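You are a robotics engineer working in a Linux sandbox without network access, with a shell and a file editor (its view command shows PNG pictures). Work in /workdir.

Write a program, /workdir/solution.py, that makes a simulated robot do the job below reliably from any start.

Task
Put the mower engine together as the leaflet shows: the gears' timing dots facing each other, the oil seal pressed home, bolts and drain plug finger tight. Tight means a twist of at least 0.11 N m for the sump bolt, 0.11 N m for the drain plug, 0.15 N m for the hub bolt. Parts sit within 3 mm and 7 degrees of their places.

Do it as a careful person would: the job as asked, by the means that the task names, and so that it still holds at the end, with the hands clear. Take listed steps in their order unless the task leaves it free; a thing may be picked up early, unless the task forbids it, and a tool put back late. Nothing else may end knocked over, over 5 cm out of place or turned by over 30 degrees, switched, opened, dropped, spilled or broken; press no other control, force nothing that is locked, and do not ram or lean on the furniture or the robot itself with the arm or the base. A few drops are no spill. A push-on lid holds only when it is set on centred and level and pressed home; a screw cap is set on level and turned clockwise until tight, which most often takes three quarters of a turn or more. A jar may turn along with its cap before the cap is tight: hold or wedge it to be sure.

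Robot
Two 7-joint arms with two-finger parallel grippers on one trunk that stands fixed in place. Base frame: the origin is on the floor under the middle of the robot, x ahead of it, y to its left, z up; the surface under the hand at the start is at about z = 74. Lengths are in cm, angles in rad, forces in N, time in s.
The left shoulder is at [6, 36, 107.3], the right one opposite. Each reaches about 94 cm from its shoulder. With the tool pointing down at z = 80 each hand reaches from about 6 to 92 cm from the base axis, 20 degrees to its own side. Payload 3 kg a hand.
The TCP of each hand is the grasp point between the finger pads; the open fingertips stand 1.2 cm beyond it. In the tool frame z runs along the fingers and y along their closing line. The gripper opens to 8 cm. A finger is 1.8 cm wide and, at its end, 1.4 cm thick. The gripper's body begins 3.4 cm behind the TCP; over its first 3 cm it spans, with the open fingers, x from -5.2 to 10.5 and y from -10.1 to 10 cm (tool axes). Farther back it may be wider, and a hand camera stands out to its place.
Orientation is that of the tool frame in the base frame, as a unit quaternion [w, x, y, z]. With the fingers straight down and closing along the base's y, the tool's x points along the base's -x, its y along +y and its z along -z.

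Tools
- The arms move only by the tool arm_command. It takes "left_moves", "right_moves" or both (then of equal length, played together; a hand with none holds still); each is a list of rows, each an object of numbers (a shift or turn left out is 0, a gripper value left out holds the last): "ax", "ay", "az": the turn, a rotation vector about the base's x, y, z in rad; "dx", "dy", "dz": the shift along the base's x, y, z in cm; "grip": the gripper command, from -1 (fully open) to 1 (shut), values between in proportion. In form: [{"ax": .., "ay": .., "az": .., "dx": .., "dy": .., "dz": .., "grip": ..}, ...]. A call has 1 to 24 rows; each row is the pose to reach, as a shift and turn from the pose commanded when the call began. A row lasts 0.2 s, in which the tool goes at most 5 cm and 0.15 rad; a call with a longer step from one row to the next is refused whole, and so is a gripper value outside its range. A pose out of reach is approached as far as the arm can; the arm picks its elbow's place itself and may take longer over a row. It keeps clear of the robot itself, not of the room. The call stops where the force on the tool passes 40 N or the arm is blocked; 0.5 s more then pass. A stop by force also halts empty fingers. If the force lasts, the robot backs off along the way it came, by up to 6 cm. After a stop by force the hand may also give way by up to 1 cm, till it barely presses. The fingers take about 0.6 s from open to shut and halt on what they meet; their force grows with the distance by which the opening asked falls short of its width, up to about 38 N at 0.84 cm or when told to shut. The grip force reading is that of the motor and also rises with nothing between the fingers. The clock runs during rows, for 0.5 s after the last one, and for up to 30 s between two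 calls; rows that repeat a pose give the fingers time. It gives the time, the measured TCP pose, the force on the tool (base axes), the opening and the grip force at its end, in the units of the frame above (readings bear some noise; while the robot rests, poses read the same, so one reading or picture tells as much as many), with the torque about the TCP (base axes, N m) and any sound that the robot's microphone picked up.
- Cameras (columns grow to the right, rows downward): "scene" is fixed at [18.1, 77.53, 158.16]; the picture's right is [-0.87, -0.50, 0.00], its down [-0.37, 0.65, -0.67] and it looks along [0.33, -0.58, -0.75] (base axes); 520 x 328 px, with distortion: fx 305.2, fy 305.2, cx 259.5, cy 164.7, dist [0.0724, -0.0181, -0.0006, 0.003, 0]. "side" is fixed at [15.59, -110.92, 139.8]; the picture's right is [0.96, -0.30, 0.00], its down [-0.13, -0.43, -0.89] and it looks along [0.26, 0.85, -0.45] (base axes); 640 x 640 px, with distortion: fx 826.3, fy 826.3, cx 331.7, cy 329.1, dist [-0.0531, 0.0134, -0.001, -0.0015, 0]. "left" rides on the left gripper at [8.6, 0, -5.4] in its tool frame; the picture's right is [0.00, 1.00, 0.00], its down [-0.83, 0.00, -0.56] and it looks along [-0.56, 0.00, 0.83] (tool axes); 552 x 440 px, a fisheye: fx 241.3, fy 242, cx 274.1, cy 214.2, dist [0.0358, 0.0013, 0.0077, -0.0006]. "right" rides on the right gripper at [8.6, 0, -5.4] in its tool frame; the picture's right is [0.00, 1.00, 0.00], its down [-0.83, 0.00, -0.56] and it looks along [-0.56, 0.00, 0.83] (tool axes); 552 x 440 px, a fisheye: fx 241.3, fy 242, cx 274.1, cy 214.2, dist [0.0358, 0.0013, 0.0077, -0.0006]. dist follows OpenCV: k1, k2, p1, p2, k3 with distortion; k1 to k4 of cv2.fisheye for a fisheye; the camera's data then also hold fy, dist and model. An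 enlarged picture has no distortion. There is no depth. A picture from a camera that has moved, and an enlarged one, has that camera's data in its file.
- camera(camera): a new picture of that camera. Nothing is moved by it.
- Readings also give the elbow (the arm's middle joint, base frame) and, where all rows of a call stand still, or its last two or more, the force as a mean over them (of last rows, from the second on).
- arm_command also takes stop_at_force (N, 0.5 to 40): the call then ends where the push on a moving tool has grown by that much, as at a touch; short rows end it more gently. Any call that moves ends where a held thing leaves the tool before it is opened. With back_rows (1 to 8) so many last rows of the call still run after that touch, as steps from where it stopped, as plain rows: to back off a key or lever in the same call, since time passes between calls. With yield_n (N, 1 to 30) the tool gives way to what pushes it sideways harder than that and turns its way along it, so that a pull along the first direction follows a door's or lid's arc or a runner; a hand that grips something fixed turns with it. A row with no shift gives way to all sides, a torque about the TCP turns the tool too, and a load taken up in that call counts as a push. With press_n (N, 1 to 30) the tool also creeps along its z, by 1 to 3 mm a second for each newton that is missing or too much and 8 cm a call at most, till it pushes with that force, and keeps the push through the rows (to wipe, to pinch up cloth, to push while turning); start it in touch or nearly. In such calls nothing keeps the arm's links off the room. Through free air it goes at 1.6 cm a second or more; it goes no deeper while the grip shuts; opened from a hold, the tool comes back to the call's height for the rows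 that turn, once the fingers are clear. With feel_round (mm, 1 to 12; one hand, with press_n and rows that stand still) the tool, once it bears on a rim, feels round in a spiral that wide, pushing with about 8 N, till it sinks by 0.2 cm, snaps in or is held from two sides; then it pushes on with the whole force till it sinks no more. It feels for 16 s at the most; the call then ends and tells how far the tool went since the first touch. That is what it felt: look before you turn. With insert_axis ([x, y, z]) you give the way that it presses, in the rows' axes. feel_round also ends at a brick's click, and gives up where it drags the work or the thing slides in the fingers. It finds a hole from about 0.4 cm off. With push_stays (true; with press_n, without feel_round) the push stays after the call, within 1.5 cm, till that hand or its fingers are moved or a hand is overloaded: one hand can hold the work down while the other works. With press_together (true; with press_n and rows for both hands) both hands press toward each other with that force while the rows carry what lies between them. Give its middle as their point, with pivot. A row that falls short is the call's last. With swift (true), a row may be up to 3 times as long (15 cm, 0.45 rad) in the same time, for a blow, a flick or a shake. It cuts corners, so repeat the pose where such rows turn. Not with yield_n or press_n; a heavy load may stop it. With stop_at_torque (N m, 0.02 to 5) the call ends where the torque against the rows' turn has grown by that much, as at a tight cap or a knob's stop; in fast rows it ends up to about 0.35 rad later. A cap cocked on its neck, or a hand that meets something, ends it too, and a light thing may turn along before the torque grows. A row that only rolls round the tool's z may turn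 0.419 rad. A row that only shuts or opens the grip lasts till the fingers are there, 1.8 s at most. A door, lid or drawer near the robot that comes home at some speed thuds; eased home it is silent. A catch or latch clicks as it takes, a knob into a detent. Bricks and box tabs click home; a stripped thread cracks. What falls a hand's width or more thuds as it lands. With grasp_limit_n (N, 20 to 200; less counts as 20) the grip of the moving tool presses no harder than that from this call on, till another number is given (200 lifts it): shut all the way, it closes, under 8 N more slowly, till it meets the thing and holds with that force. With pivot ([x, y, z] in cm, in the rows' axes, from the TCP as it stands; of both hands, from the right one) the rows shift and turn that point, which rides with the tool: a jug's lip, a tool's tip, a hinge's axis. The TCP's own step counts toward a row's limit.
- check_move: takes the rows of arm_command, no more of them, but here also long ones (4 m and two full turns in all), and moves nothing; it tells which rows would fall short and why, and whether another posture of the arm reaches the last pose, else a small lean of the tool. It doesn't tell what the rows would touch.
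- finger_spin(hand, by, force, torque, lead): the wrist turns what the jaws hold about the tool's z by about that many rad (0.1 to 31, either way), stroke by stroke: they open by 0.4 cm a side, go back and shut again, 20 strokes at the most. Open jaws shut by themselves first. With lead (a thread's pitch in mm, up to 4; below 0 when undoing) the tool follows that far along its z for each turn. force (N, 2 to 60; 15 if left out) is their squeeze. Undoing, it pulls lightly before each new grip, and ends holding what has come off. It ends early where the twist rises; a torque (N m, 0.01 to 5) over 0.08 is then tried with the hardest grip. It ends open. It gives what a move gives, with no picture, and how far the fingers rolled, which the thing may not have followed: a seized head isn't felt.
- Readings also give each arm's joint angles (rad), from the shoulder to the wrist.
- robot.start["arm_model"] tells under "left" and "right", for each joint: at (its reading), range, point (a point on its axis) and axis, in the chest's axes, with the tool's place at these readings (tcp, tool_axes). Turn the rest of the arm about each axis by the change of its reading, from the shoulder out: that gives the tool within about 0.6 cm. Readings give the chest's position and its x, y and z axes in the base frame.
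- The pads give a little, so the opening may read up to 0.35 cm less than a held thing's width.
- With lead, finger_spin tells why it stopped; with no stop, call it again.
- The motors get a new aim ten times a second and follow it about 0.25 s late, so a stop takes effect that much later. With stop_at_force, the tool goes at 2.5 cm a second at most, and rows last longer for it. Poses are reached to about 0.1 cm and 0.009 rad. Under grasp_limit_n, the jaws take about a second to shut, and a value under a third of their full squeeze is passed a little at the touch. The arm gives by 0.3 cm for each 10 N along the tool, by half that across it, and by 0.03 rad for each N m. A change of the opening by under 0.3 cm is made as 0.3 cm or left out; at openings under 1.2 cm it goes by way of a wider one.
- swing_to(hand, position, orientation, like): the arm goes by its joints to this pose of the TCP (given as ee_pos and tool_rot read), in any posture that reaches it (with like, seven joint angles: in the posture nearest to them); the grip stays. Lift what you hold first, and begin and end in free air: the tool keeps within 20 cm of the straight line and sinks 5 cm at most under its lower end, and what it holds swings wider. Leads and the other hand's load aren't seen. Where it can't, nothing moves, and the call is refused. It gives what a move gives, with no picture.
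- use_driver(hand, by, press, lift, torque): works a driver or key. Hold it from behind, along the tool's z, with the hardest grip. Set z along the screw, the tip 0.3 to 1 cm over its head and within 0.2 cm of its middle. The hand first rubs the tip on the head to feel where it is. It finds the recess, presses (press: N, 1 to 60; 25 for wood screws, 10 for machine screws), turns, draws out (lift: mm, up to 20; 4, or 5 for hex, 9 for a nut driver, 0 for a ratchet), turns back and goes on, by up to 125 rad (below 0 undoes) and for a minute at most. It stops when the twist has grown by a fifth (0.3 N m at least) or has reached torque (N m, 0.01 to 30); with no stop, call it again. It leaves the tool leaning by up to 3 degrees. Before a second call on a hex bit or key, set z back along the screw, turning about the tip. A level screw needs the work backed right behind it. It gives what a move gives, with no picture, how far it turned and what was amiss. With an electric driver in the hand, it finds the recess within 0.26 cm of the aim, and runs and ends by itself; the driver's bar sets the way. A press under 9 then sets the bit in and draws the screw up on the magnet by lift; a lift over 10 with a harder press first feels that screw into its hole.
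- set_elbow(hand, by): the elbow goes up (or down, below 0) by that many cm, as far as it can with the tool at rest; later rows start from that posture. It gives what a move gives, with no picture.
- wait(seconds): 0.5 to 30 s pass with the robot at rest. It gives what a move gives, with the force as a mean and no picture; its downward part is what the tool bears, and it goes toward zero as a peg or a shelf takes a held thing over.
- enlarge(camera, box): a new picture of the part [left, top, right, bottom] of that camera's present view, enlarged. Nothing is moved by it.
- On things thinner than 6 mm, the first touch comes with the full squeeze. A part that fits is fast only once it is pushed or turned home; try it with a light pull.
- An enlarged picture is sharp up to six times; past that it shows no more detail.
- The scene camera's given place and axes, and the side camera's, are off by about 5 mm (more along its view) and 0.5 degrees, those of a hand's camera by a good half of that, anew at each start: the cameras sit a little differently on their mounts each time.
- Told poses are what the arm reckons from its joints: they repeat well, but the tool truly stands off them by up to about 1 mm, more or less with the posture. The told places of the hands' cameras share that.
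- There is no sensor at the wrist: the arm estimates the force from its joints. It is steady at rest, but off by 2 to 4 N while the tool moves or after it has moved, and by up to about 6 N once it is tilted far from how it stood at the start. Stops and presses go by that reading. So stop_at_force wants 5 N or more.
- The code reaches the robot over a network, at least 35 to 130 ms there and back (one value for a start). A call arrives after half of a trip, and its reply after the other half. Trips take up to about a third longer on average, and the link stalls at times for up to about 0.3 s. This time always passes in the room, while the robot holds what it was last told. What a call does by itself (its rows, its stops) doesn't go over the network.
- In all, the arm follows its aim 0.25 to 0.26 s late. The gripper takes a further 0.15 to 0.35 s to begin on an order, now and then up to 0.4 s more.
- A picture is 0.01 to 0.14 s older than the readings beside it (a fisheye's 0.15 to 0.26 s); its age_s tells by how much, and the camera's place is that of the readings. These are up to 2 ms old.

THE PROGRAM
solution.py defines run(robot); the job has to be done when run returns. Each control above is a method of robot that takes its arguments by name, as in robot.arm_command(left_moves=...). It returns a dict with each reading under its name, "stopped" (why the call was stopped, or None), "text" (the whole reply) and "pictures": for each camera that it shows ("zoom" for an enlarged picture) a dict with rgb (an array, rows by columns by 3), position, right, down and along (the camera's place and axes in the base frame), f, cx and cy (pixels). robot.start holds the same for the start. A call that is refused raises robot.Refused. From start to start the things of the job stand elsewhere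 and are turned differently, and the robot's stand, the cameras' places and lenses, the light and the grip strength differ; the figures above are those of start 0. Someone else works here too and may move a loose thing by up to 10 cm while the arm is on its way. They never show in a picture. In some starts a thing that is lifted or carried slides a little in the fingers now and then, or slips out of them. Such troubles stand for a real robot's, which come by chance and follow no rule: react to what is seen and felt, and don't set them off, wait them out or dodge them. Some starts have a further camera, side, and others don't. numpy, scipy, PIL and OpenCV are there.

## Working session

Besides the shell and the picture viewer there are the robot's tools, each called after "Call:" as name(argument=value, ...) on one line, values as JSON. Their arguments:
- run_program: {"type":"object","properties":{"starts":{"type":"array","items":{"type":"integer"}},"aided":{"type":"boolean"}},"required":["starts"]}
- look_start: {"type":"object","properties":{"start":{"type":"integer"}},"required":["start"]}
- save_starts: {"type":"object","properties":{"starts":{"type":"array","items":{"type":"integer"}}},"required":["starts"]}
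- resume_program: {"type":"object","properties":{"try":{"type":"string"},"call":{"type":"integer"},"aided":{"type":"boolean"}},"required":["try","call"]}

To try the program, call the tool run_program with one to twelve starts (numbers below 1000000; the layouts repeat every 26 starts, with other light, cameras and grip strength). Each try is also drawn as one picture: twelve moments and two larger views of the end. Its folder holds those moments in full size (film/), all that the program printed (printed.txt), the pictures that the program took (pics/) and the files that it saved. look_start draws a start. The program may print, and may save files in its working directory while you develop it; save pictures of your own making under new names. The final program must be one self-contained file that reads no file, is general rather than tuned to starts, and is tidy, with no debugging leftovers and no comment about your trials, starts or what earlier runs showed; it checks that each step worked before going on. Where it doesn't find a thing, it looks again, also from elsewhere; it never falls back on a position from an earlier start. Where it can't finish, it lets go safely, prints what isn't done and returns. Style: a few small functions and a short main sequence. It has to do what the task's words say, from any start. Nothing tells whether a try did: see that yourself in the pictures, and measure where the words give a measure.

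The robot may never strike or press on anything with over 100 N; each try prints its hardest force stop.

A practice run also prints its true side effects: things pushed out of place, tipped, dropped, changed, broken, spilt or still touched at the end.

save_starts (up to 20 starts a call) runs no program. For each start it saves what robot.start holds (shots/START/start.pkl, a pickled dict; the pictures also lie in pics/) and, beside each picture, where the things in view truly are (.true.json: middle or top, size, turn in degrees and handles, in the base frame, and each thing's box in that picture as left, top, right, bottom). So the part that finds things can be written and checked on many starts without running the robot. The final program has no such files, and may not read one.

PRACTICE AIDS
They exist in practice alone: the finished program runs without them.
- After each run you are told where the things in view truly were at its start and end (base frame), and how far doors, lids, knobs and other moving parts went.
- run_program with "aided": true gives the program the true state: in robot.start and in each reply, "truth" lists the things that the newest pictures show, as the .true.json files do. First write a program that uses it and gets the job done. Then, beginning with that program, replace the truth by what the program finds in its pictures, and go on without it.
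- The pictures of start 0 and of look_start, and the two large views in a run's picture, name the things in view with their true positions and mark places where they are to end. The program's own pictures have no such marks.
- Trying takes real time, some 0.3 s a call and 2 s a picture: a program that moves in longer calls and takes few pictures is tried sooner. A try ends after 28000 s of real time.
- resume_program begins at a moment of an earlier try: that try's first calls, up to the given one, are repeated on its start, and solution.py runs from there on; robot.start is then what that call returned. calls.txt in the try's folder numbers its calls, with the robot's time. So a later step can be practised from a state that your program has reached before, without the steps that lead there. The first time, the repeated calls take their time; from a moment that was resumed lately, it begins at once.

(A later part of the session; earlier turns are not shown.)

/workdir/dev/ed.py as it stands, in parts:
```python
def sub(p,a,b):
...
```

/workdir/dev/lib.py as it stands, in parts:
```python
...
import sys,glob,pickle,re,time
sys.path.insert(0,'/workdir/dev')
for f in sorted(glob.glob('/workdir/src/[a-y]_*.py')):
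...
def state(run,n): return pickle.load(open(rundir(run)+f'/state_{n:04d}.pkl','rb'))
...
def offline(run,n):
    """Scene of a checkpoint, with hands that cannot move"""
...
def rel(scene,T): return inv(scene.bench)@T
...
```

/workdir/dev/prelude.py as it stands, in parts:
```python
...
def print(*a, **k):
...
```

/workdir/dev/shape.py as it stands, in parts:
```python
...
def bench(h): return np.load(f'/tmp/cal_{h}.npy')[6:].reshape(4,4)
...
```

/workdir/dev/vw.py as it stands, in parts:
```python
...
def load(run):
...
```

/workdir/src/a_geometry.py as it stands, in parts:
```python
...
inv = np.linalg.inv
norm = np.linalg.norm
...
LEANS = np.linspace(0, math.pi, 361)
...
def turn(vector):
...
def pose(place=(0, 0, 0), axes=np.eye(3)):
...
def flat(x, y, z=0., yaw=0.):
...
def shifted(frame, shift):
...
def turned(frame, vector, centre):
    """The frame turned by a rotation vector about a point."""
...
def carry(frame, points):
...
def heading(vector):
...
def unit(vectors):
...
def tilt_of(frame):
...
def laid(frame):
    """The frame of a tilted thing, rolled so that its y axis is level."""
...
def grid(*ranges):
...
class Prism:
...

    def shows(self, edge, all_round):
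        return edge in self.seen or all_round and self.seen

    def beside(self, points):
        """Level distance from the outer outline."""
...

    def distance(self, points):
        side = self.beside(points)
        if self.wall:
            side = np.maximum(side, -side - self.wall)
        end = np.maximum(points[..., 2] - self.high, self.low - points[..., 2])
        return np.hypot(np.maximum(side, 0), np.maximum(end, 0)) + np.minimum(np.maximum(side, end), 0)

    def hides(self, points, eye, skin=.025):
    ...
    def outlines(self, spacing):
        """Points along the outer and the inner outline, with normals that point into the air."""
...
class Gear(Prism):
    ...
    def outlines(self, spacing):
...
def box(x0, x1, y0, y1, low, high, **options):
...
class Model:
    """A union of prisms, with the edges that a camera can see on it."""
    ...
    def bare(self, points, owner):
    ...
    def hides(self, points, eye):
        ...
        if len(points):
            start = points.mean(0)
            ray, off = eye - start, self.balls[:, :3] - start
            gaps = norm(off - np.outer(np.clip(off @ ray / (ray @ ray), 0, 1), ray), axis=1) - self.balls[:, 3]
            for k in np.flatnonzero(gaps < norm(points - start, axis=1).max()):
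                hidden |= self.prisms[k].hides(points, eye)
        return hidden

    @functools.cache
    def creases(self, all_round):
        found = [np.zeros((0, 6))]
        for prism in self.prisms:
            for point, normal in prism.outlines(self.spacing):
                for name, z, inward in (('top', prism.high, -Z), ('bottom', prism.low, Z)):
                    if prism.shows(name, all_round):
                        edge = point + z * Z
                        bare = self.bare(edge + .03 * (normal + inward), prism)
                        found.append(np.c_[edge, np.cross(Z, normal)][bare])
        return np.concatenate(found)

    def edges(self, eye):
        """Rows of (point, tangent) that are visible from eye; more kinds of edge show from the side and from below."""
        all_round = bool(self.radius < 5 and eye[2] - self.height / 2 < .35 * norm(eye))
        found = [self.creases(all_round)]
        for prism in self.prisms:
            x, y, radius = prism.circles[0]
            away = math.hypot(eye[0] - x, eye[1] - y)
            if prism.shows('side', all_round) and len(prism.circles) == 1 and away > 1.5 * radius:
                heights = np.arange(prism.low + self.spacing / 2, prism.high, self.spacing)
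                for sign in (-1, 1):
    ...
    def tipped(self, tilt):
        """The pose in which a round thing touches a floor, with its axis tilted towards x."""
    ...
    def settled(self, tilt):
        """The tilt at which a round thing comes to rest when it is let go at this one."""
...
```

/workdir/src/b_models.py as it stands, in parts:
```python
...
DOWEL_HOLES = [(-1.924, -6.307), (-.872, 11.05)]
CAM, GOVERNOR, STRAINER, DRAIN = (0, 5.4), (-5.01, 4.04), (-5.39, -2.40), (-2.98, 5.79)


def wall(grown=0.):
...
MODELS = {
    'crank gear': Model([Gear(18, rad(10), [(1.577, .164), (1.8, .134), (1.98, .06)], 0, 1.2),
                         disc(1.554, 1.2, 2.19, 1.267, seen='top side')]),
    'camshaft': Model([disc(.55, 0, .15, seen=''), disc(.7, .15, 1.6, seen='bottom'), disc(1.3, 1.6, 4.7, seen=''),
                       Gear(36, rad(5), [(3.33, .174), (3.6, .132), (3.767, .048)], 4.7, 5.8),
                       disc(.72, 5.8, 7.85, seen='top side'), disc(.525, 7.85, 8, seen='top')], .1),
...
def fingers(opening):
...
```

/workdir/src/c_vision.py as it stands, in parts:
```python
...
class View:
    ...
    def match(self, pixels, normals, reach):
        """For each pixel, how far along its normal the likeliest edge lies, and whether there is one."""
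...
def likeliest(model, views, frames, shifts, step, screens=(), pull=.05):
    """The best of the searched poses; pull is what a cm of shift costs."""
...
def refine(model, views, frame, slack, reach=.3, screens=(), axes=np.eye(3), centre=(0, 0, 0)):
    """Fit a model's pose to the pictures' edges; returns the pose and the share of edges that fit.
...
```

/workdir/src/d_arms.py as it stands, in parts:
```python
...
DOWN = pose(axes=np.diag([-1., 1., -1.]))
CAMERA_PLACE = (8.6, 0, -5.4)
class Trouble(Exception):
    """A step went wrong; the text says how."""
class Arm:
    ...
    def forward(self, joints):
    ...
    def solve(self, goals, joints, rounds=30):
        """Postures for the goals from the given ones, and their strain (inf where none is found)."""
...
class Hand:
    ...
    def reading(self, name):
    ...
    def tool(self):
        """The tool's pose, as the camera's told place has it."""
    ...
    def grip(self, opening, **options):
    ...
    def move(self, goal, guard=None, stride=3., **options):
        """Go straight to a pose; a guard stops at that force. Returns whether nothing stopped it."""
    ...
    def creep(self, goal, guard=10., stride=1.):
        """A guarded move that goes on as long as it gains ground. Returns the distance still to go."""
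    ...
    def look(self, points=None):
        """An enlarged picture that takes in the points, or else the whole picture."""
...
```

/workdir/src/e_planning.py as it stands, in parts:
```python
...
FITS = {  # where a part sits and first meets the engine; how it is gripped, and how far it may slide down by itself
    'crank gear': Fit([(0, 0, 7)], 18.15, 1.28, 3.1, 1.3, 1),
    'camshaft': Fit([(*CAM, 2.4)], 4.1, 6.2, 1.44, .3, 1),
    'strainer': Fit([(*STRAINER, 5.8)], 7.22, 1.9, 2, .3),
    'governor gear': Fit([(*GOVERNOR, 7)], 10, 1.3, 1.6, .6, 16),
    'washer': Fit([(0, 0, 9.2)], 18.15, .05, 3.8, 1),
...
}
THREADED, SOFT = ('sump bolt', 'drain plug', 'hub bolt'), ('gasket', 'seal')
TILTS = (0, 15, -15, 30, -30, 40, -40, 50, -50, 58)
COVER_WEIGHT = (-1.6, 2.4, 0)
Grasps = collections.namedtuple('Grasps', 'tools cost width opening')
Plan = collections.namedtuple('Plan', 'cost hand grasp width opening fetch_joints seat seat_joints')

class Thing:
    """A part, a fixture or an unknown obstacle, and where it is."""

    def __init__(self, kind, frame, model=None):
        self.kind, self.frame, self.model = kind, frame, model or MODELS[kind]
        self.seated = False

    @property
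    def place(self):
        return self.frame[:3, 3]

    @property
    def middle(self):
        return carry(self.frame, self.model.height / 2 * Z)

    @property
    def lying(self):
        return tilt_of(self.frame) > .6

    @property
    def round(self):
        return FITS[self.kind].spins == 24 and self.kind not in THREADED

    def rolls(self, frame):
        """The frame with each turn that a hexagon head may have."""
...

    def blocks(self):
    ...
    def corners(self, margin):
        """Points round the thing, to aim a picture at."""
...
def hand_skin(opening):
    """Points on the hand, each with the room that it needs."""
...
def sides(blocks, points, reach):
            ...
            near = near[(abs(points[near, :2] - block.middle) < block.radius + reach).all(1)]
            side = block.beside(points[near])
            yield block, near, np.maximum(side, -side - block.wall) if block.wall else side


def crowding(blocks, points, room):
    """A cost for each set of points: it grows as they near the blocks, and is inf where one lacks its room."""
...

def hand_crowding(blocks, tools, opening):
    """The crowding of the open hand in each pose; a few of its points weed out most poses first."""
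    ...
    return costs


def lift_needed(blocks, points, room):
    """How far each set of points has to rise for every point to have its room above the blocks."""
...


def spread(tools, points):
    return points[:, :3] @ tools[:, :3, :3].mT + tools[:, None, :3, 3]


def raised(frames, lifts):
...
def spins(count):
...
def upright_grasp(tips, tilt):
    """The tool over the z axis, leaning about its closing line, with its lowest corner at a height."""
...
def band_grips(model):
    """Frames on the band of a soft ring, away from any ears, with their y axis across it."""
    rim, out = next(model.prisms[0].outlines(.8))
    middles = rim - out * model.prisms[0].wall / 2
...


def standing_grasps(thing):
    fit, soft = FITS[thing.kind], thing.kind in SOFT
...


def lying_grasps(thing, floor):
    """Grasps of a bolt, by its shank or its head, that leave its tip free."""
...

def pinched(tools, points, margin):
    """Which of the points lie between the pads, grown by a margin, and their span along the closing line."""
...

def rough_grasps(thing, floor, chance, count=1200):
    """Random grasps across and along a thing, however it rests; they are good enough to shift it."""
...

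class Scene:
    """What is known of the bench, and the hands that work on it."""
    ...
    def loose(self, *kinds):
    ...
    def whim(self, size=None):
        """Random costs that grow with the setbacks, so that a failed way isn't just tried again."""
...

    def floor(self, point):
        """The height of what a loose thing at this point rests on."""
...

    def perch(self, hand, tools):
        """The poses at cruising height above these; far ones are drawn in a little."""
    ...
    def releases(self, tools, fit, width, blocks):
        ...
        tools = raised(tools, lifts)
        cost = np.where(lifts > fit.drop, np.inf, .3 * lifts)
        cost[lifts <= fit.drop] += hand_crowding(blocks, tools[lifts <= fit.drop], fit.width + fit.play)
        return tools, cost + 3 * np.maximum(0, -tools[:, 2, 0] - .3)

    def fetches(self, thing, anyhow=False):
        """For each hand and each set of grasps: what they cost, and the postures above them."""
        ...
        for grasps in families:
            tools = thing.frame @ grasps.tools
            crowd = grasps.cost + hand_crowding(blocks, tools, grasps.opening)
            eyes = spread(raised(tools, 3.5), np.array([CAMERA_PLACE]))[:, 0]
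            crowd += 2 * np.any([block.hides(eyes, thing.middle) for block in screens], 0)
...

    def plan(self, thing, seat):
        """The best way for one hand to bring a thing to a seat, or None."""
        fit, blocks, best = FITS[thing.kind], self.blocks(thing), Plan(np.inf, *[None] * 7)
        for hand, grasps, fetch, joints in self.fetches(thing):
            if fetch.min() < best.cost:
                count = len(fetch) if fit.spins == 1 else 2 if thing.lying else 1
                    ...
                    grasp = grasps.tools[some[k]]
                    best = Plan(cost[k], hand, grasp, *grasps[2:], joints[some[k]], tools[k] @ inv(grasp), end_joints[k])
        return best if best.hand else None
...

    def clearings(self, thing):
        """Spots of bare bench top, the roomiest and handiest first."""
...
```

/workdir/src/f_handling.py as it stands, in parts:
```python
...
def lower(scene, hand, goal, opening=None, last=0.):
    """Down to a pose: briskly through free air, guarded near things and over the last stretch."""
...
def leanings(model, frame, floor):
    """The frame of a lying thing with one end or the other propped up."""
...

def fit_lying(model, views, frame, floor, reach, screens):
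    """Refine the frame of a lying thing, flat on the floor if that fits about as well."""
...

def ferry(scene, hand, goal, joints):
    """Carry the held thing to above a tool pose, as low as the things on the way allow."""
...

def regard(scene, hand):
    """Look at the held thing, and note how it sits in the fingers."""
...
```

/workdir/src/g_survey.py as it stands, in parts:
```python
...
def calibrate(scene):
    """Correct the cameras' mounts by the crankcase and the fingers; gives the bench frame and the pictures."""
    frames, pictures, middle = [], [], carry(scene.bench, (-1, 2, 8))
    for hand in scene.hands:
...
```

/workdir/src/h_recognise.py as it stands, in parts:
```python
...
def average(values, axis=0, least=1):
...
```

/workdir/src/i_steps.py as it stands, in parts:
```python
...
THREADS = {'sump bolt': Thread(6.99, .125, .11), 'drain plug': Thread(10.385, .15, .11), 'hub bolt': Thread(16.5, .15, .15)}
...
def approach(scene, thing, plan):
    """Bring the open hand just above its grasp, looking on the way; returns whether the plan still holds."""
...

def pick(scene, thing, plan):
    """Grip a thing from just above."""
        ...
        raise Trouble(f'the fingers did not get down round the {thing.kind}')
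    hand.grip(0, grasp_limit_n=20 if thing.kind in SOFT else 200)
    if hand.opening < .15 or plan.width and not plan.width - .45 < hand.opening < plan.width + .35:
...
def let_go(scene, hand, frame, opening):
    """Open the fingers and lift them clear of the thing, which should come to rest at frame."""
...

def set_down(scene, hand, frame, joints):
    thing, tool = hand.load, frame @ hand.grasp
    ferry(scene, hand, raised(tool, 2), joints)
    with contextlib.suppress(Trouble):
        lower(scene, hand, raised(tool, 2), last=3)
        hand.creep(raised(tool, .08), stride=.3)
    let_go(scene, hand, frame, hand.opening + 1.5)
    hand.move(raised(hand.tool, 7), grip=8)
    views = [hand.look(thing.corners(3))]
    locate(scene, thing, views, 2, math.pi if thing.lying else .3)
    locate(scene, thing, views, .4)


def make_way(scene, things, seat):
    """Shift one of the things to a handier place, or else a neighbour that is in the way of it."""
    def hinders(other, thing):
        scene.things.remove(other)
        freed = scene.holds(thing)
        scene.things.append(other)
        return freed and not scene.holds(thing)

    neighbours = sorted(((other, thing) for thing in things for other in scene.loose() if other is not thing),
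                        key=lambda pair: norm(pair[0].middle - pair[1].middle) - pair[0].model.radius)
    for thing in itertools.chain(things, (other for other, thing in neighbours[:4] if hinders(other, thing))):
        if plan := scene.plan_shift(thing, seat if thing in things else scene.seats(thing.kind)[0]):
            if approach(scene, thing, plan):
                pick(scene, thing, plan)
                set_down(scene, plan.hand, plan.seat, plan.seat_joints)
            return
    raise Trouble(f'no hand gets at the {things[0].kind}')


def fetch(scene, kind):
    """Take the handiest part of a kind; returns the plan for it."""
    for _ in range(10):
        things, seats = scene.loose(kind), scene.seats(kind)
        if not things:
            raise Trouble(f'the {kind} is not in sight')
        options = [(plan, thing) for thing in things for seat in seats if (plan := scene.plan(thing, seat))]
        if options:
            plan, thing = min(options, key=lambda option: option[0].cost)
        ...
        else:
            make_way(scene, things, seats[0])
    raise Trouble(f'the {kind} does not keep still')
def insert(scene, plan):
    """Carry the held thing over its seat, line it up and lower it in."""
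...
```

```bash
cd /workdir && cat > /tmp/e2.py <<'E'
import sys; sys.path.insert(0,'/workdir/dev')
from ed import *
A='a_geometry.py'
between(A,'    def distance(self, points):\n        side = self.beside','        end = np.maximum','''    def gap(self, points):
        """Level distance from the material."""
        side = self.beside(points)
        return np.maximum(side, -side - self.wall) if self.wall else side

    def distance(self, points):
        side = self.gap(points)
''')
P='e_planning.py'
sub(P,"Grasps = collections.namedtuple('Grasps', 'tools cost width opening')","Grasps = collections.namedtuple('Grasps', 'tools cost width opening ends', defaults=[None])")
sub(P,"'cost hand grasp width opening fetch_joints seat seat_joints')","'cost hand grasp width opening fetch_joints seat seat_joints', defaults=[None])")
between(P,'    @property\n    def lying(self):','    @property\n    def round','''    @property
    def foot(self):
        """The point under the middle that is as low as the thing reaches."""
        return np.r_[self.middle[:2], self.place[2] - self.model.tipped(tilt_of(self.frame))[2, 3]]

    @property
    def upright(self):
        return tilt_of(self.frame) < .1

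    @property
    def lying(self):
        """Whether it is a bolt on its side."""
        return self.kind in THREADED and .6 < tilt_of(self.frame) < 2.4

''')
sub(P,'''            side = block.beside(points[near])
            yield block, near, np.maximum(side, -side - block.wall) if block.wall else side
''','''            yield block, near, block.gap(points[near])
''')
sub(P,"def spread(tools, points):",'''def snagged(thing, tools, opening):
    """Which poses the open hand can't come straight down to without touching a thing."""
    points, hit = spread(inv(thing.frame) @ tools, hand_skin(opening)), np.zeros(len(tools), bool)
    for lift in (0, .5, 1, 1.7, 2.6, 4):
        above = points + lift * thing.frame[2, :3]
        near = np.nonzero(abs(above).max(-1) < max(thing.model.radius, thing.model.height))
        hit[near[0][thing.model.distance(above[near]) < 0]] = True
    return hit


def spread(tools, points):''')
sub(P,"next(model.prisms[0].outlines(.8))","next(model.prisms[0].outlines(min(.8, 4 / model.radius)))")
between(P,'def standing_grasps(thing):','def lying_grasps','''@functools.cache
def top_grasps(kind):
    """Grasps of a part from its upper end."""
    fit, soft, own, families = FITS[kind], kind in SOFT, list(Thing(kind, np.eye(4)).blocks()), []
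    sides = band_grips(MODELS[kind]) if soft else spins(12)[1::2] if kind in THREADED else spins(24)
    for short, tilt in itertools.product((0, .35)[:1 + (fit.tips < 0)], np.radians(TILTS[3 * soft:])):
        tools = sides @ upright_grasp(fit.tips + short, tilt)
        sag = .6 * abs(tools[:, :3, 1] @ np.cross(COVER_WEIGHT, Z)) * (kind == 'cover')
        costs = 2 * abs(tilt) + 4 * short + sag + hand_crowding(own, tools, fit.width + .9)
        families.append(Grasps(tools, costs, fit.width, fit.width + .9))
    return families


''')
between(P,'def rough_grasps(','class Scene:','''def rough_grasps(thing, floor, chance, square, count=1200):
    """Random grasps across and along a thing, however it rests; only square ones are sure to hold it as it is."""
    along, skew, lean, roll, offset, lift = chance.uniform(-1, 1, (6, count, 1))
    side, length, tilted = np.arange(count)[:, None] % 6, thing.model.height, math.sin(tilt_of(thing.frame)) > .1
    yaw, free, thin = math.pi * (side + skew), tilted and not square, tilted and thing.middle[2] < floor + 1.2
    endwise, lean = (side < 2) & free, 1.15 * np.cbrt(lean) if square else .95 * lean
    skew, roll = free * np.where(endwise, .15, .8) * skew ** 3, free * np.where(endwise, .15, .45) * roll ** 3
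    yaw = heading(thing.frame[:3, 2]) + skew + math.pi * (side + endwise / 2) if tilted else yaw
    tools = np.tile(np.eye(4), (count, 1, 1))
    tools[:, :3, :3] = axes = turn(yaw * Z) @ turn(roll * X) @ turn(lean * Y) @ DOWN[:3, :3]
    tools[:, :3, 3] = carry(thing.frame, (.5 + .55 * along) * length * Z)
    tools[:, :3, 3] += .9 * offset * axes[..., 0] - (.6 + .4 * square * lift) * axes[..., 2]
    lowest = floor + .08 + abs(axes[:, 2]) @ (.9, 2.4, 1.2)
    tools[:, 2, 3] = lowest + .5 * lift[:, 0] ** 4 if thin else np.maximum(lowest, tools[:, 2, 3])
    skin = carry(thing.frame, thing.model.skin(max(.25, thing.model.radius / 10)))
    (_, low, high), (_, firm_low, firm_high) = pinched(tools, skin, .12), pinched(tools, skin, -.12)
    tools[:, :3, 3] += axes[..., 1] * ((low + high) / 2)[:, None]
    held = length * pinched(tools, carry(thing.frame, np.linspace(0, length, 50)[:, None] * Z), -.05)[0].mean(1)
    costs = (3 * abs(np.sin(2 * skew)) + abs(lean) + 3 * abs(roll) + abs(along) + endwise)[:, 0] + 1.5 / (held + .05)
    firm = (held > min(.25, length / 4)) & (firm_high - firm_low > high - low - .1 - .5 * abs(skew[:, 0]))
    firm &= (skin @ axes[..., 2].T).min(0) - (tools[:, :3, 3] * axes[..., 2]).sum(1) > -3.1
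    openings = np.ceil((high - low + .45 + .3 * square) / .25) * .25
    for opening in np.unique(openings[firm & (openings < 8)]):
        some = firm & (openings == opening)
        yield Grasps(inv(thing.frame) @ tools[some], costs[some], None, opening)


def put_down(thing, grasps, tilt):
    """The grasps, with the thing's frames over the origin of a floor: as it is, or at a tilt with the hand on top."""
    frames = np.array([shifted(thing.frame, -thing.foot) if tilt is None else
                       thing.model.tipped(tilt) @ flat(0, 0, 0, -heading(tool[:3, 2])) for tool in grasps.tools])
    skin = hand_skin(grasps.opening)
    lifts = np.maximum(0, (skin[:, 3] + .03 - spread(frames @ grasps.tools, skin)[..., 2]).max(1))
    return grasps._replace(cost=grasps.cost + np.where(lifts < .4, 3 * lifts, np.inf), ends=raised(frames, lifts))


def righting_tilts(thing):
    """Tilts to let a tumbled thing go at, so that it comes to rest nearer to upright; the best first."""
    model, now = thing.model, tilt_of(thing.frame)
    ends = {tilt: max(model.settled(tilt - .2), model.settled(tilt + .2)) for tilt in (*model.rests, *LEANS[::25])}
    tilts = [tilt for tilt, end in ends.items() if end < now - .1 and abs(tilt - end) < .9 and now - tilt < 1.8]
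    return sorted(tilts, key=lambda tilt: (ends[tilt], abs(tilt - ends[tilt])))[:7]


def rough_pushes(thing, floor, chance, opening, side, count=1500):
    """Random poses with one fingertip beside a thing; their ends are shifted by a level push into it."""
    yaw, lean, roll, course, gap, lift = chance.uniform(-1, 1, (6, count, 1))
    tools, ways = np.tile(np.eye(4), (count, 1, 1)), turn(math.pi * course * Z)[..., 0]
    tools[:, :3, :3] = turn(math.pi * yaw * Z) @ turn(.6 * roll ** 3 * X) @ turn(lean * Y) @ DOWN[:3, :3]
    finger = spread(tools, Model(fingers(opening)[3 * side:][:1]).skin(.35))
    lowest = finger[..., 2].min(1, keepdims=True)
    tips = np.c_[np.average(finger[..., :2], 1, (finger[..., 2:] < lowest[:, None] + .5) * np.ones(2)), lowest]
    skin = carry(thing.frame, thing.model.skin(.5))
    spots = chance.choice(skin, count)
    spots[:, 2] = floor + .12 + lift[:, 0] ** 4 * np.maximum(0, spots[:, 2] - floor - .4)
    tools[:, :3, 3] = spots - tips - (1.7 + .8 * gap) * ways
    askew = abs(np.cross(ways, spots - skin.mean(0))[:, 2]) / max(thing.model.radius, thing.model.height / 2)
    ends = pose() + np.zeros((count, 1, 1))
    ends[:, :3, 3] = (4.2 + .8 * gap) * ways
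    return Grasps(inv(thing.frame) @ tools, 5 * askew + abs(lean[:, 0]) + abs(roll[:, 0]), None, opening, ends @ thing.frame)


''')
between(P,'    def floor(self, point):','    def perch','''    def floor(self, feet):
        """The height of the fixed thing that a loose one stands on, given its foot."""
        fixed = [block for thing in self.things if thing.seated or thing.kind in FIXTURES for block in thing.blocks()]
        return np.max([np.where((block.gap(feet) < .3) & (block.high < feet[..., 2] + .75), block.high, self.level)
                       for block in fixed], 0)

''')
sub(P,"THREADED, SOFT = ('sump bolt', 'drain plug', 'hub bolt'), ('gasket', 'seal')","THREADED, SOFT, FIXTURES = ('sump bolt', 'drain plug', 'hub bolt'), ('gasket', 'seal'), ('case', 'racks')")
between(P,'    def fetches(self, thing, anyhow=False):','    def plan(self','''    def fetches(self, thing, families):
        """For each hand and each family of grasps: what they cost, and the postures above them."""
        blocks = self.blocks(thing)
        screens = [block for block in blocks if 0 < block.distance(thing.middle) < 9 and block.high > thing.middle[2] + 2]
        for grasps in families:
            tools, crowd = thing.frame @ grasps.tools, grasps.cost + np.zeros(len(grasps.tools))
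            crowd = hand_crowding(blocks, tools, grasps.opening, crowd)
            eyes = spread(raised(tools, 3.5), np.array([CAMERA_PLACE]))[:, 0]
            crowd += 2 * np.any([block.hides(eyes, thing.middle) for block in screens], 0)
            some = np.flatnonzero((crowd <= np.sort(crowd)[:160][-1]) & (crowd < np.inf))
            crowd[some[snagged(thing, tools[some], grasps.opening)]] = np.inf
            crowd[crowd > np.sort(crowd)[:80][-1]] = np.inf
            crowd[np.setdiff1d(np.arange(len(crowd)), some)] = np.inf
            for hand in self.hands:
                yield hand, grasps, *self.reach(hand, tools, crowd + self.whim() + self.whim(len(tools)), blocks)

''')
sub(P,"        for hand, grasps, fetch, joints in self.fetches(thing):\n            if fetch.min()","        families = lying_grasps(thing, self.floor(thing.foot)) if thing.lying else top_grasps(thing.kind)\n        for hand, grasps, fetch, joints in self.fetches(thing, families):\n            if fetch.min()")
sub(P,"grasp, *grasps[2:], joints[some[k]]","grasp, *grasps[2:4], joints[some[k]]")
between(P,'def hand_crowding(','def lift_needed','''def hand_crowding(blocks, tools, opening, costs=0.):
    """Adds the crowding of the open hand to the costs of poses; a few of its points weed out most poses first."""
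    skin, crowd = hand_skin(opening), np.where(np.isfinite(costs), np.zeros(len(tools)), np.inf)
    for points in (skin[::23], skin):
        free = np.isfinite(crowd)
        crowd[free] = crowding(blocks, spread(tools[free], points), points[:, 3]) if free.any() else 0
    return costs + crowd


''')
sub(P,'''        cost = np.where(lifts > fit.drop, np.inf, .3 * lifts)
        cost[lifts <= fit.drop] += hand_crowding(blocks, tools[lifts <= fit.drop], fit.width + fit.play)
''','''        cost = hand_crowding(blocks, tools, fit.width + fit.play, np.where(lifts > fit.drop, np.inf, .3 * lifts))
''')
sub(P,'''            tools, crowd = thing.frame @ grasps.tools, grasps.cost + np.zeros(len(grasps.tools))
            crowd = hand_crowding(blocks, tools, grasps.opening, crowd)
''','''            tools = thing.frame @ grasps.tools
            crowd = hand_crowding(blocks, tools, grasps.opening, grasps.cost)
''')
sub(P,'''            some = np.flatnonzero((crowd <= np.sort(crowd)[:160][-1]) & (crowd < np.inf))
            crowd[some[snagged(thing, tools[some], grasps.opening)]] = np.inf
            crowd[crowd > np.sort(crowd)[:80][-1]] = np.inf
            crowd[np.setdiff1d(np.arange(len(crowd)), some)] = np.inf
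''','''            some = np.argsort(crowd)[:min(200, np.isfinite(crowd).sum())]
            crowd[np.setdiff1d(range(len(crowd)), some[~snagged(thing, tools[some], grasps.opening)][:80])] = np.inf
''')
between(P,'    def clearings(self, thing):',None,'''    def room(self, thing, spots):
        """How far the spots are from all other things; low ones count as farther off."""
        return np.min([block.beside(spots) + 4 * (block.high < self.level + 4) for block in self.blocks(thing)[1:]], 0)

    def clearings(self, thing):
        """Spots of bare bench top, the roomiest and handiest first."""
        spots, chosen = self.bare, []
        worth = 2 * np.minimum(self.room(thing, spots), thing.model.radius + 11) - .08 * norm(spots - thing.place, axis=1)
        worth -= .15 * abs(spots[:, 0] - 52) + .1 * abs(spots[:, 1])
        for spot in spots[np.argsort(-worth)]:
            if len(chosen) < 5 and all(norm(spot - other) > 9 for other in chosen):
                chosen.append(spot)
        return chosen

    def draw(self, thing, deal, rounds):
        """Plans for the best few of the grasps that deal gives at random; hard places get more rounds."""
        plans = []
        for patience in range(rounds):
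            plans += [Plan(costs[k], hand, grasps.tools[k], *grasps[2:4], joints[k], grasps.ends[k])
                      for hand, grasps, costs, joints in self.fetches(thing, deal())
                      for k in [costs.argmin()] if costs[k] < np.inf]
            if any(plan.cost < 3.5 + patience / 4 + self.setbacks for plan in plans):
                break
        return sorted(plans, key=lambda plan: plan.cost)[:3]

    def holds(self, thing, tilt=None):
        """Ways to take hold of a thing and to put it down again: as it is, or at a tilt."""
        def deal():
            families = top_grasps(thing.kind) if big else rough_grasps(thing, floor, self.chance, tilt is not None)
            return (put_down(thing, grasps, tilt) for grasps in families)

        big, floor = thing.model.radius > 5, self.floor(thing.foot)
        return self.draw(thing, deal, 1 if big else 20 if tilt is None else 6)

    def plan_shift(self, thing, tilt=None):
        """A way to set a thing down on bare bench top, at a tilt or so that it can go to its seat from there."""
        start, blocks = thing.frame, self.blocks(thing)
        for plan, spot in itertools.product(self.holds(thing, tilt), self.clearings(thing)):
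            frames = pose(spot) @ spins(12) @ plan.seat
            tools = frames @ plan.grasp
            costs, ends = self.reach(plan.hand, tools, hand_crowding(blocks, tools, plan.opening + .5), blocks)
            for k in np.argsort(costs + abs(ends - plan.fetch_joints).max(1) / 4)[:min(3, np.isfinite(costs).sum())]:
                thing.frame = frames[k]
                onward, thing.frame = tilt is not None or self.plan(thing, self.seats(thing.kind)[0]), start
                if onward:
                    return plan._replace(seat=frames[k], seat_joints=ends[k])
        return None

    def plan_nudge(self, thing):
        """A way to push a thing a little towards more room or easier reach with one fingertip, or None."""
        def worth(spots):
            far = np.min([norm((spots - hand.arm.shoulder)[:, :2], axis=1) for hand in self.hands], 0)
            off = norm(spots[:, None, :2] - self.bare[::3, :2], axis=-1).min(1)
            return np.minimum(self.room(thing, spots), 10) - np.maximum(0, far - 72) - np.maximum(0, off - 5)

        def deal():
            for opening, side in ((0, 0), (7.5, 0), (7.5, 1)):
                pushes = rough_pushes(thing, self.floor(thing.foot), self.chance, opening, side)
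                ways = (pushes.ends - thing.frame)[:, :3, 3]
                costs = pushes.cost + 3 - worth(thing.middle + 3 * unit(ways)) + worth(thing.middle[None])
                costs[costs > np.median(costs)] = np.inf
                for share in (1, .66, .33):
                    costs[lift_needed(blocks, core + 3.3 * share * unit(ways)[:, None], np.zeros(len(core))) > .25] = np.inf
                    costs = hand_crowding(blocks, (thing.frame + share * (pushes.ends - thing.frame)) @ pushes.tools, opening, costs)
                yield pushes._replace(cost=costs)

        blocks, core = self.blocks(thing), self.chance.choice(carry(thing.frame, thing.model.skin(.5)), 40)
        core += .25 * unit(thing.middle - core)
        return next(iter(self.draw(thing, deal, 10)), None)
''')
F='f_handling.py'
between(F,'def fit_lying(','def shows(','''def fit_tumbled(thing, views, frame, floor, reach, screens):
    """Refine the frame of a thing that isn't upright; at rest on the floor, if that fits about as well."""
    model, spin, along = thing.model, .08 * (not thing.round), flat(0, 0, floor, heading(frame[:3, 2]))
    centre, tilt = model.height / 2 * Z, min(model.rests, key=lambda tilt: abs(tilt - tilt_of(frame)))
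    rest = along @ model.tipped(tilt) @ inv(laid(frame)) @ frame
    rest = shifted(rest, (carry(frame, centre) - carry(rest, centre)) * [1, 1, 0])
    axes, level = laid(frame)[:3, [2, 1, 0]], np.c_[np.eye(3), rest[:3, 2], Y, Z]
    frame, share = refine(model, views, frame, (.2, .2, .15, spin, .05, .05), reach, screens, axes, centre)
    rest, other = refine(model, views, rest, (.2, .2, .02, spin, 0, .05), reach + .1, screens, level, centre)
    return rest if other > share - .06 else frame, max(share, other)


def locate(scene, thing, views, span=1., sweep=None, propped=True):
    """Fit a resting thing to the pictures, within span of its known place; returns the share of edges that fit."""
    model, screens, floor = thing.model, scene.screens(thing), scene.floor(thing.foot)
    tilted = math.sin(tilt_of(thing.frame)) > .1
    sweep = sweep or min(.3, span / model.radius / 4 * (1 + 2 * tilted))
    angles = np.linspace(-sweep, sweep, max(7, int(sweep / .05))) if tilted or not thing.round else [0]
    frames = [turned(thing.frame, angle * Z, thing.middle) for angle in angles]
    steps, reach = np.linspace(-span, span, 21), max(.12, span / 6)
    starts = [likeliest(model, views, frames, grid(steps, steps, [0]), span / 10, screens, .03 / span)]
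    if thing.lying and propped:
        frames = [turned(frame, angle * Z, thing.middle) for frame in leanings(model, starts[0], floor) for angle in (-.08, 0, .08)]
        starts.append(likeliest(model, views, frames, grid(*[np.linspace(-1, 1, 17)] * 2, [0]), .12, screens, .02))
    fits = []
    for handicap, frame in zip((0, .04), starts):
        if thing.kind in THREADED:
            frame = likeliest(model, views, thing.rolls(frame), grid(*[steps[9:12]] * 2, [0]), span / 10, screens)
        frame, share = (refine(model, views, frame, (.2, .2, .05, 0, 0, .08 * (not thing.round)), reach, screens)
                        if thing.upright else fit_tumbled(thing, views, frame, floor, reach, screens))
        fits.append((share - handicap, laid(frame) if thing.lying else frame))
    share, frame = max(fits, key=lambda fit: fit[0])
    thing.frame = frame if share > .35 else thing.frame
    return share


''')
between(F,'def ferry(','def regard(','''def route(scene, hand, goal, joints, berth):
    """Tool poses and postures on the way to a goal, which keep a berth from the engine's middle while they can."""
    start, end = hand.reading('joint angles'), hand.arm.solve(goal[None], joints[None])[0][0]
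    middle = carry(scene.bench, ENGINE_MIDDLE)[:2]
    line = hand.arm.forward(np.linspace(start, end, 200))[0][:, :2, 3] - middle
    line = np.r_[line[:1], unit(line) * np.maximum(norm(line, axis=1, keepdims=True), berth), line[-1:]] + middle
    lengths = np.r_[0, np.cumsum(norm(np.diff(line, axis=0), axis=1))]
    shares = np.linspace(0, 1, 1 + math.ceil(max(lengths[-1] / 9, abs(end - start).max() / .5)))
    postures = start + np.outer(shares, end - start)
    tools = hand.arm.forward(postures)[0]
    tools[:, :2, 3] = np.array([np.interp(shares * lengths[-1], lengths, place) for place in line.T]).T
    tools[:, 2, 3] = np.interp(shares, (0, 1), (hand.aim[2, 3], goal[2, 3]))
    tools[0], tools[-1] = hand.aim, goal
    return tools, hand.arm.solve(tools, postures)[0]


def skim(scene, hand, tools, postures):
    """The same way, as low as the things under it allow; gives the postures' strain too."""
    between = np.linspace(postures[:-1], postures[1:], 7, axis=1).reshape(-1, 7)
    passed, balls = hand.arm.forward(between)[0], hand.arm.balls(between)
    points = np.r_[hand_skin(round(hand.opening, 1))[:, :3], carry(inv(hand.grasp), hand.load.model.skin(.8))]
    blocks, sunk = [box(-200, 200, -200, 200, 0, scene.level + 1.5), *scene.blocks()], passed[:, 2, 3] - scene.level
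    lifts = np.maximum(lift_needed(blocks, spread(raised(passed, -sunk), points), np.full(len(points), 1.8)),
                       lift_needed(blocks, balls - sunk[:, None, None] * Z, np.full(balls.shape[1], 6.)))
    heights = scene.level + lifts.reshape(-1, 7).max(1)
    tools = raised(tools, np.maximum(np.r_[heights, tools[-1, 2, 3]], np.r_[tools[0, 2, 3], heights]) - tools[:, 2, 3])
    return tools, *hand.arm.solve(tools, postures)


def ferry(scene, hand, goal, joints):
    """Carry the held thing to above a tool pose: low, and round the engine rather than across it."""
    central = norm((goal @ inv(hand.grasp))[:2, 3] - scene.bench[:2, 3]) < 1
    for berth in (15, 11, 0)[2 * central:]:
        tools, postures, strain = skim(scene, hand, *route(scene, hand, goal, joints, berth))
        if strain.max() < 2 + 2 * strain[[0, -1]].max() < np.inf and abs(np.diff(postures, axis=0)).max() < .8:
            break
    if not (hand.move(tools[0], stride=1) and all(map(hand.swing, tools[1:], postures[1:]))):
        raise Trouble(f'the {hand.load.kind} met something on its way')


''')
sub('b_models.py',"CAM, GOVERNOR, STRAINER, DRAIN = (0, 5.4), (-5.01, 4.04), (-5.39, -2.40), (-2.98, 5.79)\n","CAM, GOVERNOR, STRAINER, DRAIN = (0, 5.4), (-5.01, 4.04), (-5.39, -2.40), (-2.98, 5.79)\nENGINE_MIDDLE = (-1, 2, 8)\n")
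sub('g_survey.py',"carry(scene.bench, (-1, 2, 8))","carry(scene.bench, ENGINE_MIDDLE)")
E
python3 /tmp/e2.py && cat > dev/dry.py <<'E'
"""offline dry run of the planning: actions teleport"""
from lib import *
def first_stocks():
    runs={}
    for p in sorted(glob.glob('/workdir/runs/0*_start*')):
        m=re.match(r'(\d+)_start(\d+)$',p.split('/')[-1])
        if m and int(m[1])>=34 and glob.glob(p+'/state_*') and os.path.exists(p+'/start.pkl'):
            n=min(int(q[-8:-4]) for q in glob.glob(p+'/state_*'))
            if n<140 and state(p.split('/')[-1],n)['extra'].get('after')=='stock': runs[int(m[2])]=(p.split('/')[-1],n)
    return runs
def seat_it(scene,t,seat):
    t.frame,t.seated=seat,True
    if t.kind=='seal': t.frame=raised(t.frame,-4.7)
    if t.kind in THREADED: t.frame=raised(t.frame,THREADS[t.kind].home+scene.level-t.place[2])
def upto(run,n,stop):
    scene=offline(run,n)
    for kind in FITS:
        if kind==stop: break
        for t,seat in zip(scene.loose(kind),scene.seats(kind)): seat_it(scene,t,seat)
    return scene
def settle(scene,t,frame):
    t.frame=frame; m=t.middle; tilt=t.model.settled(tilt_of(frame)) if t.model.radius<5 else 0
    if abs(tilt-tilt_of(frame))>.05:
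        t.frame=flat(0,0,scene.floor(t.foot),heading(frame[:3,2]))@t.model.tipped(tilt); t.frame=shifted(t.frame,(m-t.middle)*(1,1,0))
def dry(scene,kind,things=None,most=8):
    out=[]
    for _ in range(most):
        ts,seats=things or scene.loose(kind),scene.seats(kind)
        if not ts: return out+['MISSING'],False
        options=[(plan,t) for t in ts for seat in seats if (plan:=scene.plan(t,seat))]
        if options:
            plan,t=min(options,key=lambda o:o[0].cost)
            if plan.cost>6: out.append(f'cost {plan.cost:.1f}')
            seat_it(scene,t,min(seats,key=lambda seat:norm((seat-plan.seat)[:3,3]))); return out,True
        for t,plan,action in ways_out(scene,ts):
            if plan: break
        else: return out+[f'NONE {rel(scene,ts[0].frame)[:3,3].round(1)}'],False
        if action is nudge:
            w=unit((plan.seat-t.frame)[:3,3]); out.append(f'nudge {plan.cost:.1f} {w[:2].round(1)} o{plan.opening}'); f=shifted(t.frame,3.2*w); t.frame=f; settle(scene,t,raised(f,scene.floor(t.foot)-t.foot[2]))
        else:
            out.append(f'{"shift" if t.kind==kind else "shift "+t.kind} {plan.cost:.1f} {np.degrees(tilt_of(t.frame)):.0f}>{np.degrees(tilt_of(plan.seat)):.0f}'); settle(scene,t,plan.seat)
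    return out+['ENDLESS'],False
if __name__=='__main__':
    runs=first_stocks()
    for s in [int(a) for a in sys.argv[1].split(',')]:
        if s not in runs: continue
        scene=offline(*runs[s]); res=[]; t0=time.time()
        for kind in FITS:
            while scene.seats(kind):
                out,ok=dry(scene,kind)
                if out: res.append(f'{kind}: '+', '.join(out))
                if not ok:
                    t=(scene.loose(kind) or [None])[0]
                    if t is None: t=Thing(kind,scene.seats(kind)[0]); scene.things.append(t)
                    seat_it(scene,t,scene.seats(kind)[0])
        print(s,res,f'{time.time()-t0:.0f}s',flush=True)
E
cat > /tmp/e3.py <<'E'
import sys; sys.path.insert(0,'/workdir/dev')
from ed import *
S='i_steps.py'
between(S,'def set_down(','def fetch(','''def set_down(scene, hand, frame, joints):
    ferry(scene, hand, raised(frame @ hand.grasp, 2), joints)
    with contextlib.suppress(Trouble):
        lower(scene, hand, raised(frame @ hand.grasp, 2), last=3)
        if tilt_of(frame) < .1:
            regard(scene, hand)
    with contextlib.suppress(Trouble):
        hand.creep(raised(frame @ hand.grasp, .08), stride=.3)
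    let_go(scene, hand, frame, hand.opening + 1.5)


def shift(scene, thing, plan):
    """Take a thing up, set it down elsewhere and see how it has come to rest."""
    turning = abs(tilt_of(plan.seat) - tilt_of(thing.frame)) > .2
    pick(scene, thing, plan)
    set_down(scene, plan.hand, plan.seat, plan.seat_joints)
    plan.hand.move(raised(plan.hand.tool, 7), grip=8)
    views = [plan.hand.look(thing.corners(3))]
    locate(scene, thing, views, 2, math.pi if thing.lying else .3)
    if (locate(scene, thing, views, .4) < .5 or turning) and not examine(scene, thing):
        raise Trouble(f'the {thing.kind} is not where it was put')


def nudge(scene, thing, plan):
    """Push a thing along with a fingertip and see where it has got to."""
    hand, way = plan.hand, (plan.seat - thing.frame)[:3, 3]
    reach_down(scene, thing, plan)
    hand.creep(shifted(hand.tool, way), stride=.4)
    hand.move(shifted(hand.tool, -.3 * unit(way)))
    thing.frame = shifted(thing.frame, 3 * unit(way))
    if not examine(scene, thing):
        raise Trouble(f'the {thing.kind} is not where it was pushed')


def ways_out(scene, things):
    """Plans that make one of the things easier to get at, the most direct first; some are None."""
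    def hinders(other, thing):
        scene.things.remove(other)
        freed = scene.holds(thing)
        scene.things.append(other)
        return freed and not scene.holds(thing)

    for thing in things:
        for tilt in [None] if thing.upright or thing.lying else [*righting_tilts(thing), None]:
            yield thing, scene.plan_shift(thing, tilt), shift
    pairs = sorted(((other, thing) for thing in things for other in scene.loose() if other is not thing),
                   key=lambda pair: norm(pair[0].middle - pair[1].middle) - pair[0].model.radius)
    for other, thing in pairs[:4]:
        if norm(other.middle - thing.middle) - other.model.radius < 11 and hinders(other, thing):
            yield other, scene.plan_shift(other), shift
    for thing in things:
        yield thing, scene.plan_nudge(thing), nudge


def make_way(scene, things):
    for thing, plan, action in ways_out(scene, things):
        if plan:
            return approach(scene, thing, plan) and action(scene, thing, plan)
    raise Trouble(f'no hand gets at the {things[0].kind}')


''')
sub(S,"make_way(scene, things, seats[0])","make_way(scene, things)")
between(S,'def pick(','    hand.grip(0, grasp_limit_n','''def reach_down(scene, thing, plan):
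    scene.just_seen = False
    plan.hand.grip(plan.opening)
    if plan.hand.creep(thing.frame @ plan.grasp, stride=.5) > .25:
        raise Trouble(f'the fingers did not get down to the {thing.kind}')


def pick(scene, thing, plan):
    """Grip a thing from just above."""
    hand = plan.hand
    reach_down(scene, thing, plan)
''')
E
python3 /tmp/e3.py; (dev/r dev/dry.py 0,1,2,3,4,5 > /tmp/a.txt 2>&1 & dev/r dev/dry.py 6,7,8,9,10,11,12 > /tmp/b.txt 2>&1; wait); cat /tmp/a.txt /tmp/b.txt
```

```text
Still running in the background as job /tmp/bash_jobs.1000/60ad84ad6260 (pid 11439).
```

```bash
cat /tmp/a.txt /tmp/b.txt; top -bn1 | head -12
```

```text
0 ['sump bolt: shift 2.7 84>84', 'sump bolt: shift 3.6 84>84', 'hub bolt: shift 11.2 74>74'] 84s
1 ['strainer: shift 1.5 0>0', 'sump bolt: shift 4.3 84>84', 'sump bolt: shift 4.7 84>84', 'seal: shift 3.6 0>0'] 82s
2 ['gasket: cost 7.1', 'sump bolt: shift 3.2 83>83', 'sump bolt: shift 6.0 83>83', 'sump bolt: shift 3.0 83>83', 'sump bolt: shift 6.2 84>84'] 87s
3 ['crank gear: shift 1.8 0>0', 'spool: MISSING', 'gasket: cost 7.4', 'sump bolt: shift 2.0 84>84', 'hub bolt: shift 3.4 74>74'] 58s
4 ['strainer: shift 1.5 0>0', 'sump bolt: shift 5.4 84>84', 'sump bolt: shift 3.2 84>84', 'sump bolt: shift 3.3 83>83', 'sump bolt: shift 5.4 83>83'] 99s
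5 ['crank gear: shift 2.7 0>0', 'spool: shift 6.0 0>0', 'gasket: cost 6.1', 'sump bolt: cost 6.5', 'hub bolt: shift 3.2 74>74'] 104s
6 ['gasket: cost 6.7', 'sump bolt: shift 2.5 84>84', 'sump bolt: shift 4.7 86>86', 'hub bolt: nudge 6.8 [-0.3  1. ] o7.5, shift 3.6 74>74'] 106s
7 ['crank gear: cost 6.6', 'spool: shift hub 1.2 0>0, nudge 4.3 [0.1 1. ] o7.5', 'sump bolt: shift 4.4 83>83', 'sump bolt: shift 2.2 84>84', 'sump bolt: NONE [6.3 6.1 1.1]', 'hub bolt: shift 4.0 74>74'] 277s
8 ['strainer: shift 1.2 0>0', 'sump bolt: shift 3.0 84>84'] 54s
9 ['gasket: cost 7.1', 'sump bolt: cost 7.2', 'sump bolt: shift 2.5 84>84', 'hub bolt: shift 1.7 74>74'] 80s
12 ['crank gear: shift 1.3 0>0', 'gasket: cost 7.2', 'sump bolt: shift 2.4 84>84', 'sump bolt: shift 9.2 83>83', 'hub bolt: shift 4.7 74>74'] 66s
top - 03:37:15 up 22:20,  0 users,  load average: 0.93, 1.90, 1.45
Tasks: 80 total, 1 running, 79 sleep, 0 d-sleep, 0 stopped, 0 zombie
%Cpu(s):  0.0 us,  2.4 sy,  0.0 ni, 95.2 id,  0.0 wa,  0.0 hi,  0.0 si,  2.4 st 
MiB Mem :   3984.7 total,   3596.3 free,    329.7 used,    299.8 buff/cache     
MiB Swap:      0.0 total,      0.0 free,      0.0 used.   3655.0 avail Mem 

  PID USER      PR  NI    VIRT    RES    SHR S  %CPU  %MEM     TIME+ COMMAND
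    1 root      10 -10   66136  14288   9960 S   0.0   0.4   3:17.09 process_a+
    2 root      20   0       0      0      0 S   0.0   0.0   0:00.01 kthreadd
    3 root      20   0       0      0      0 S   0.0   0.0   0:00.00 pool_work+
    4 root       0 -20       0      0      0 I   0.0   0.0   0:00.00 kworker/R+
    5 root       0 -20       0      0      0 I   0.0   0.0   0:00.00 kworker/R+
```

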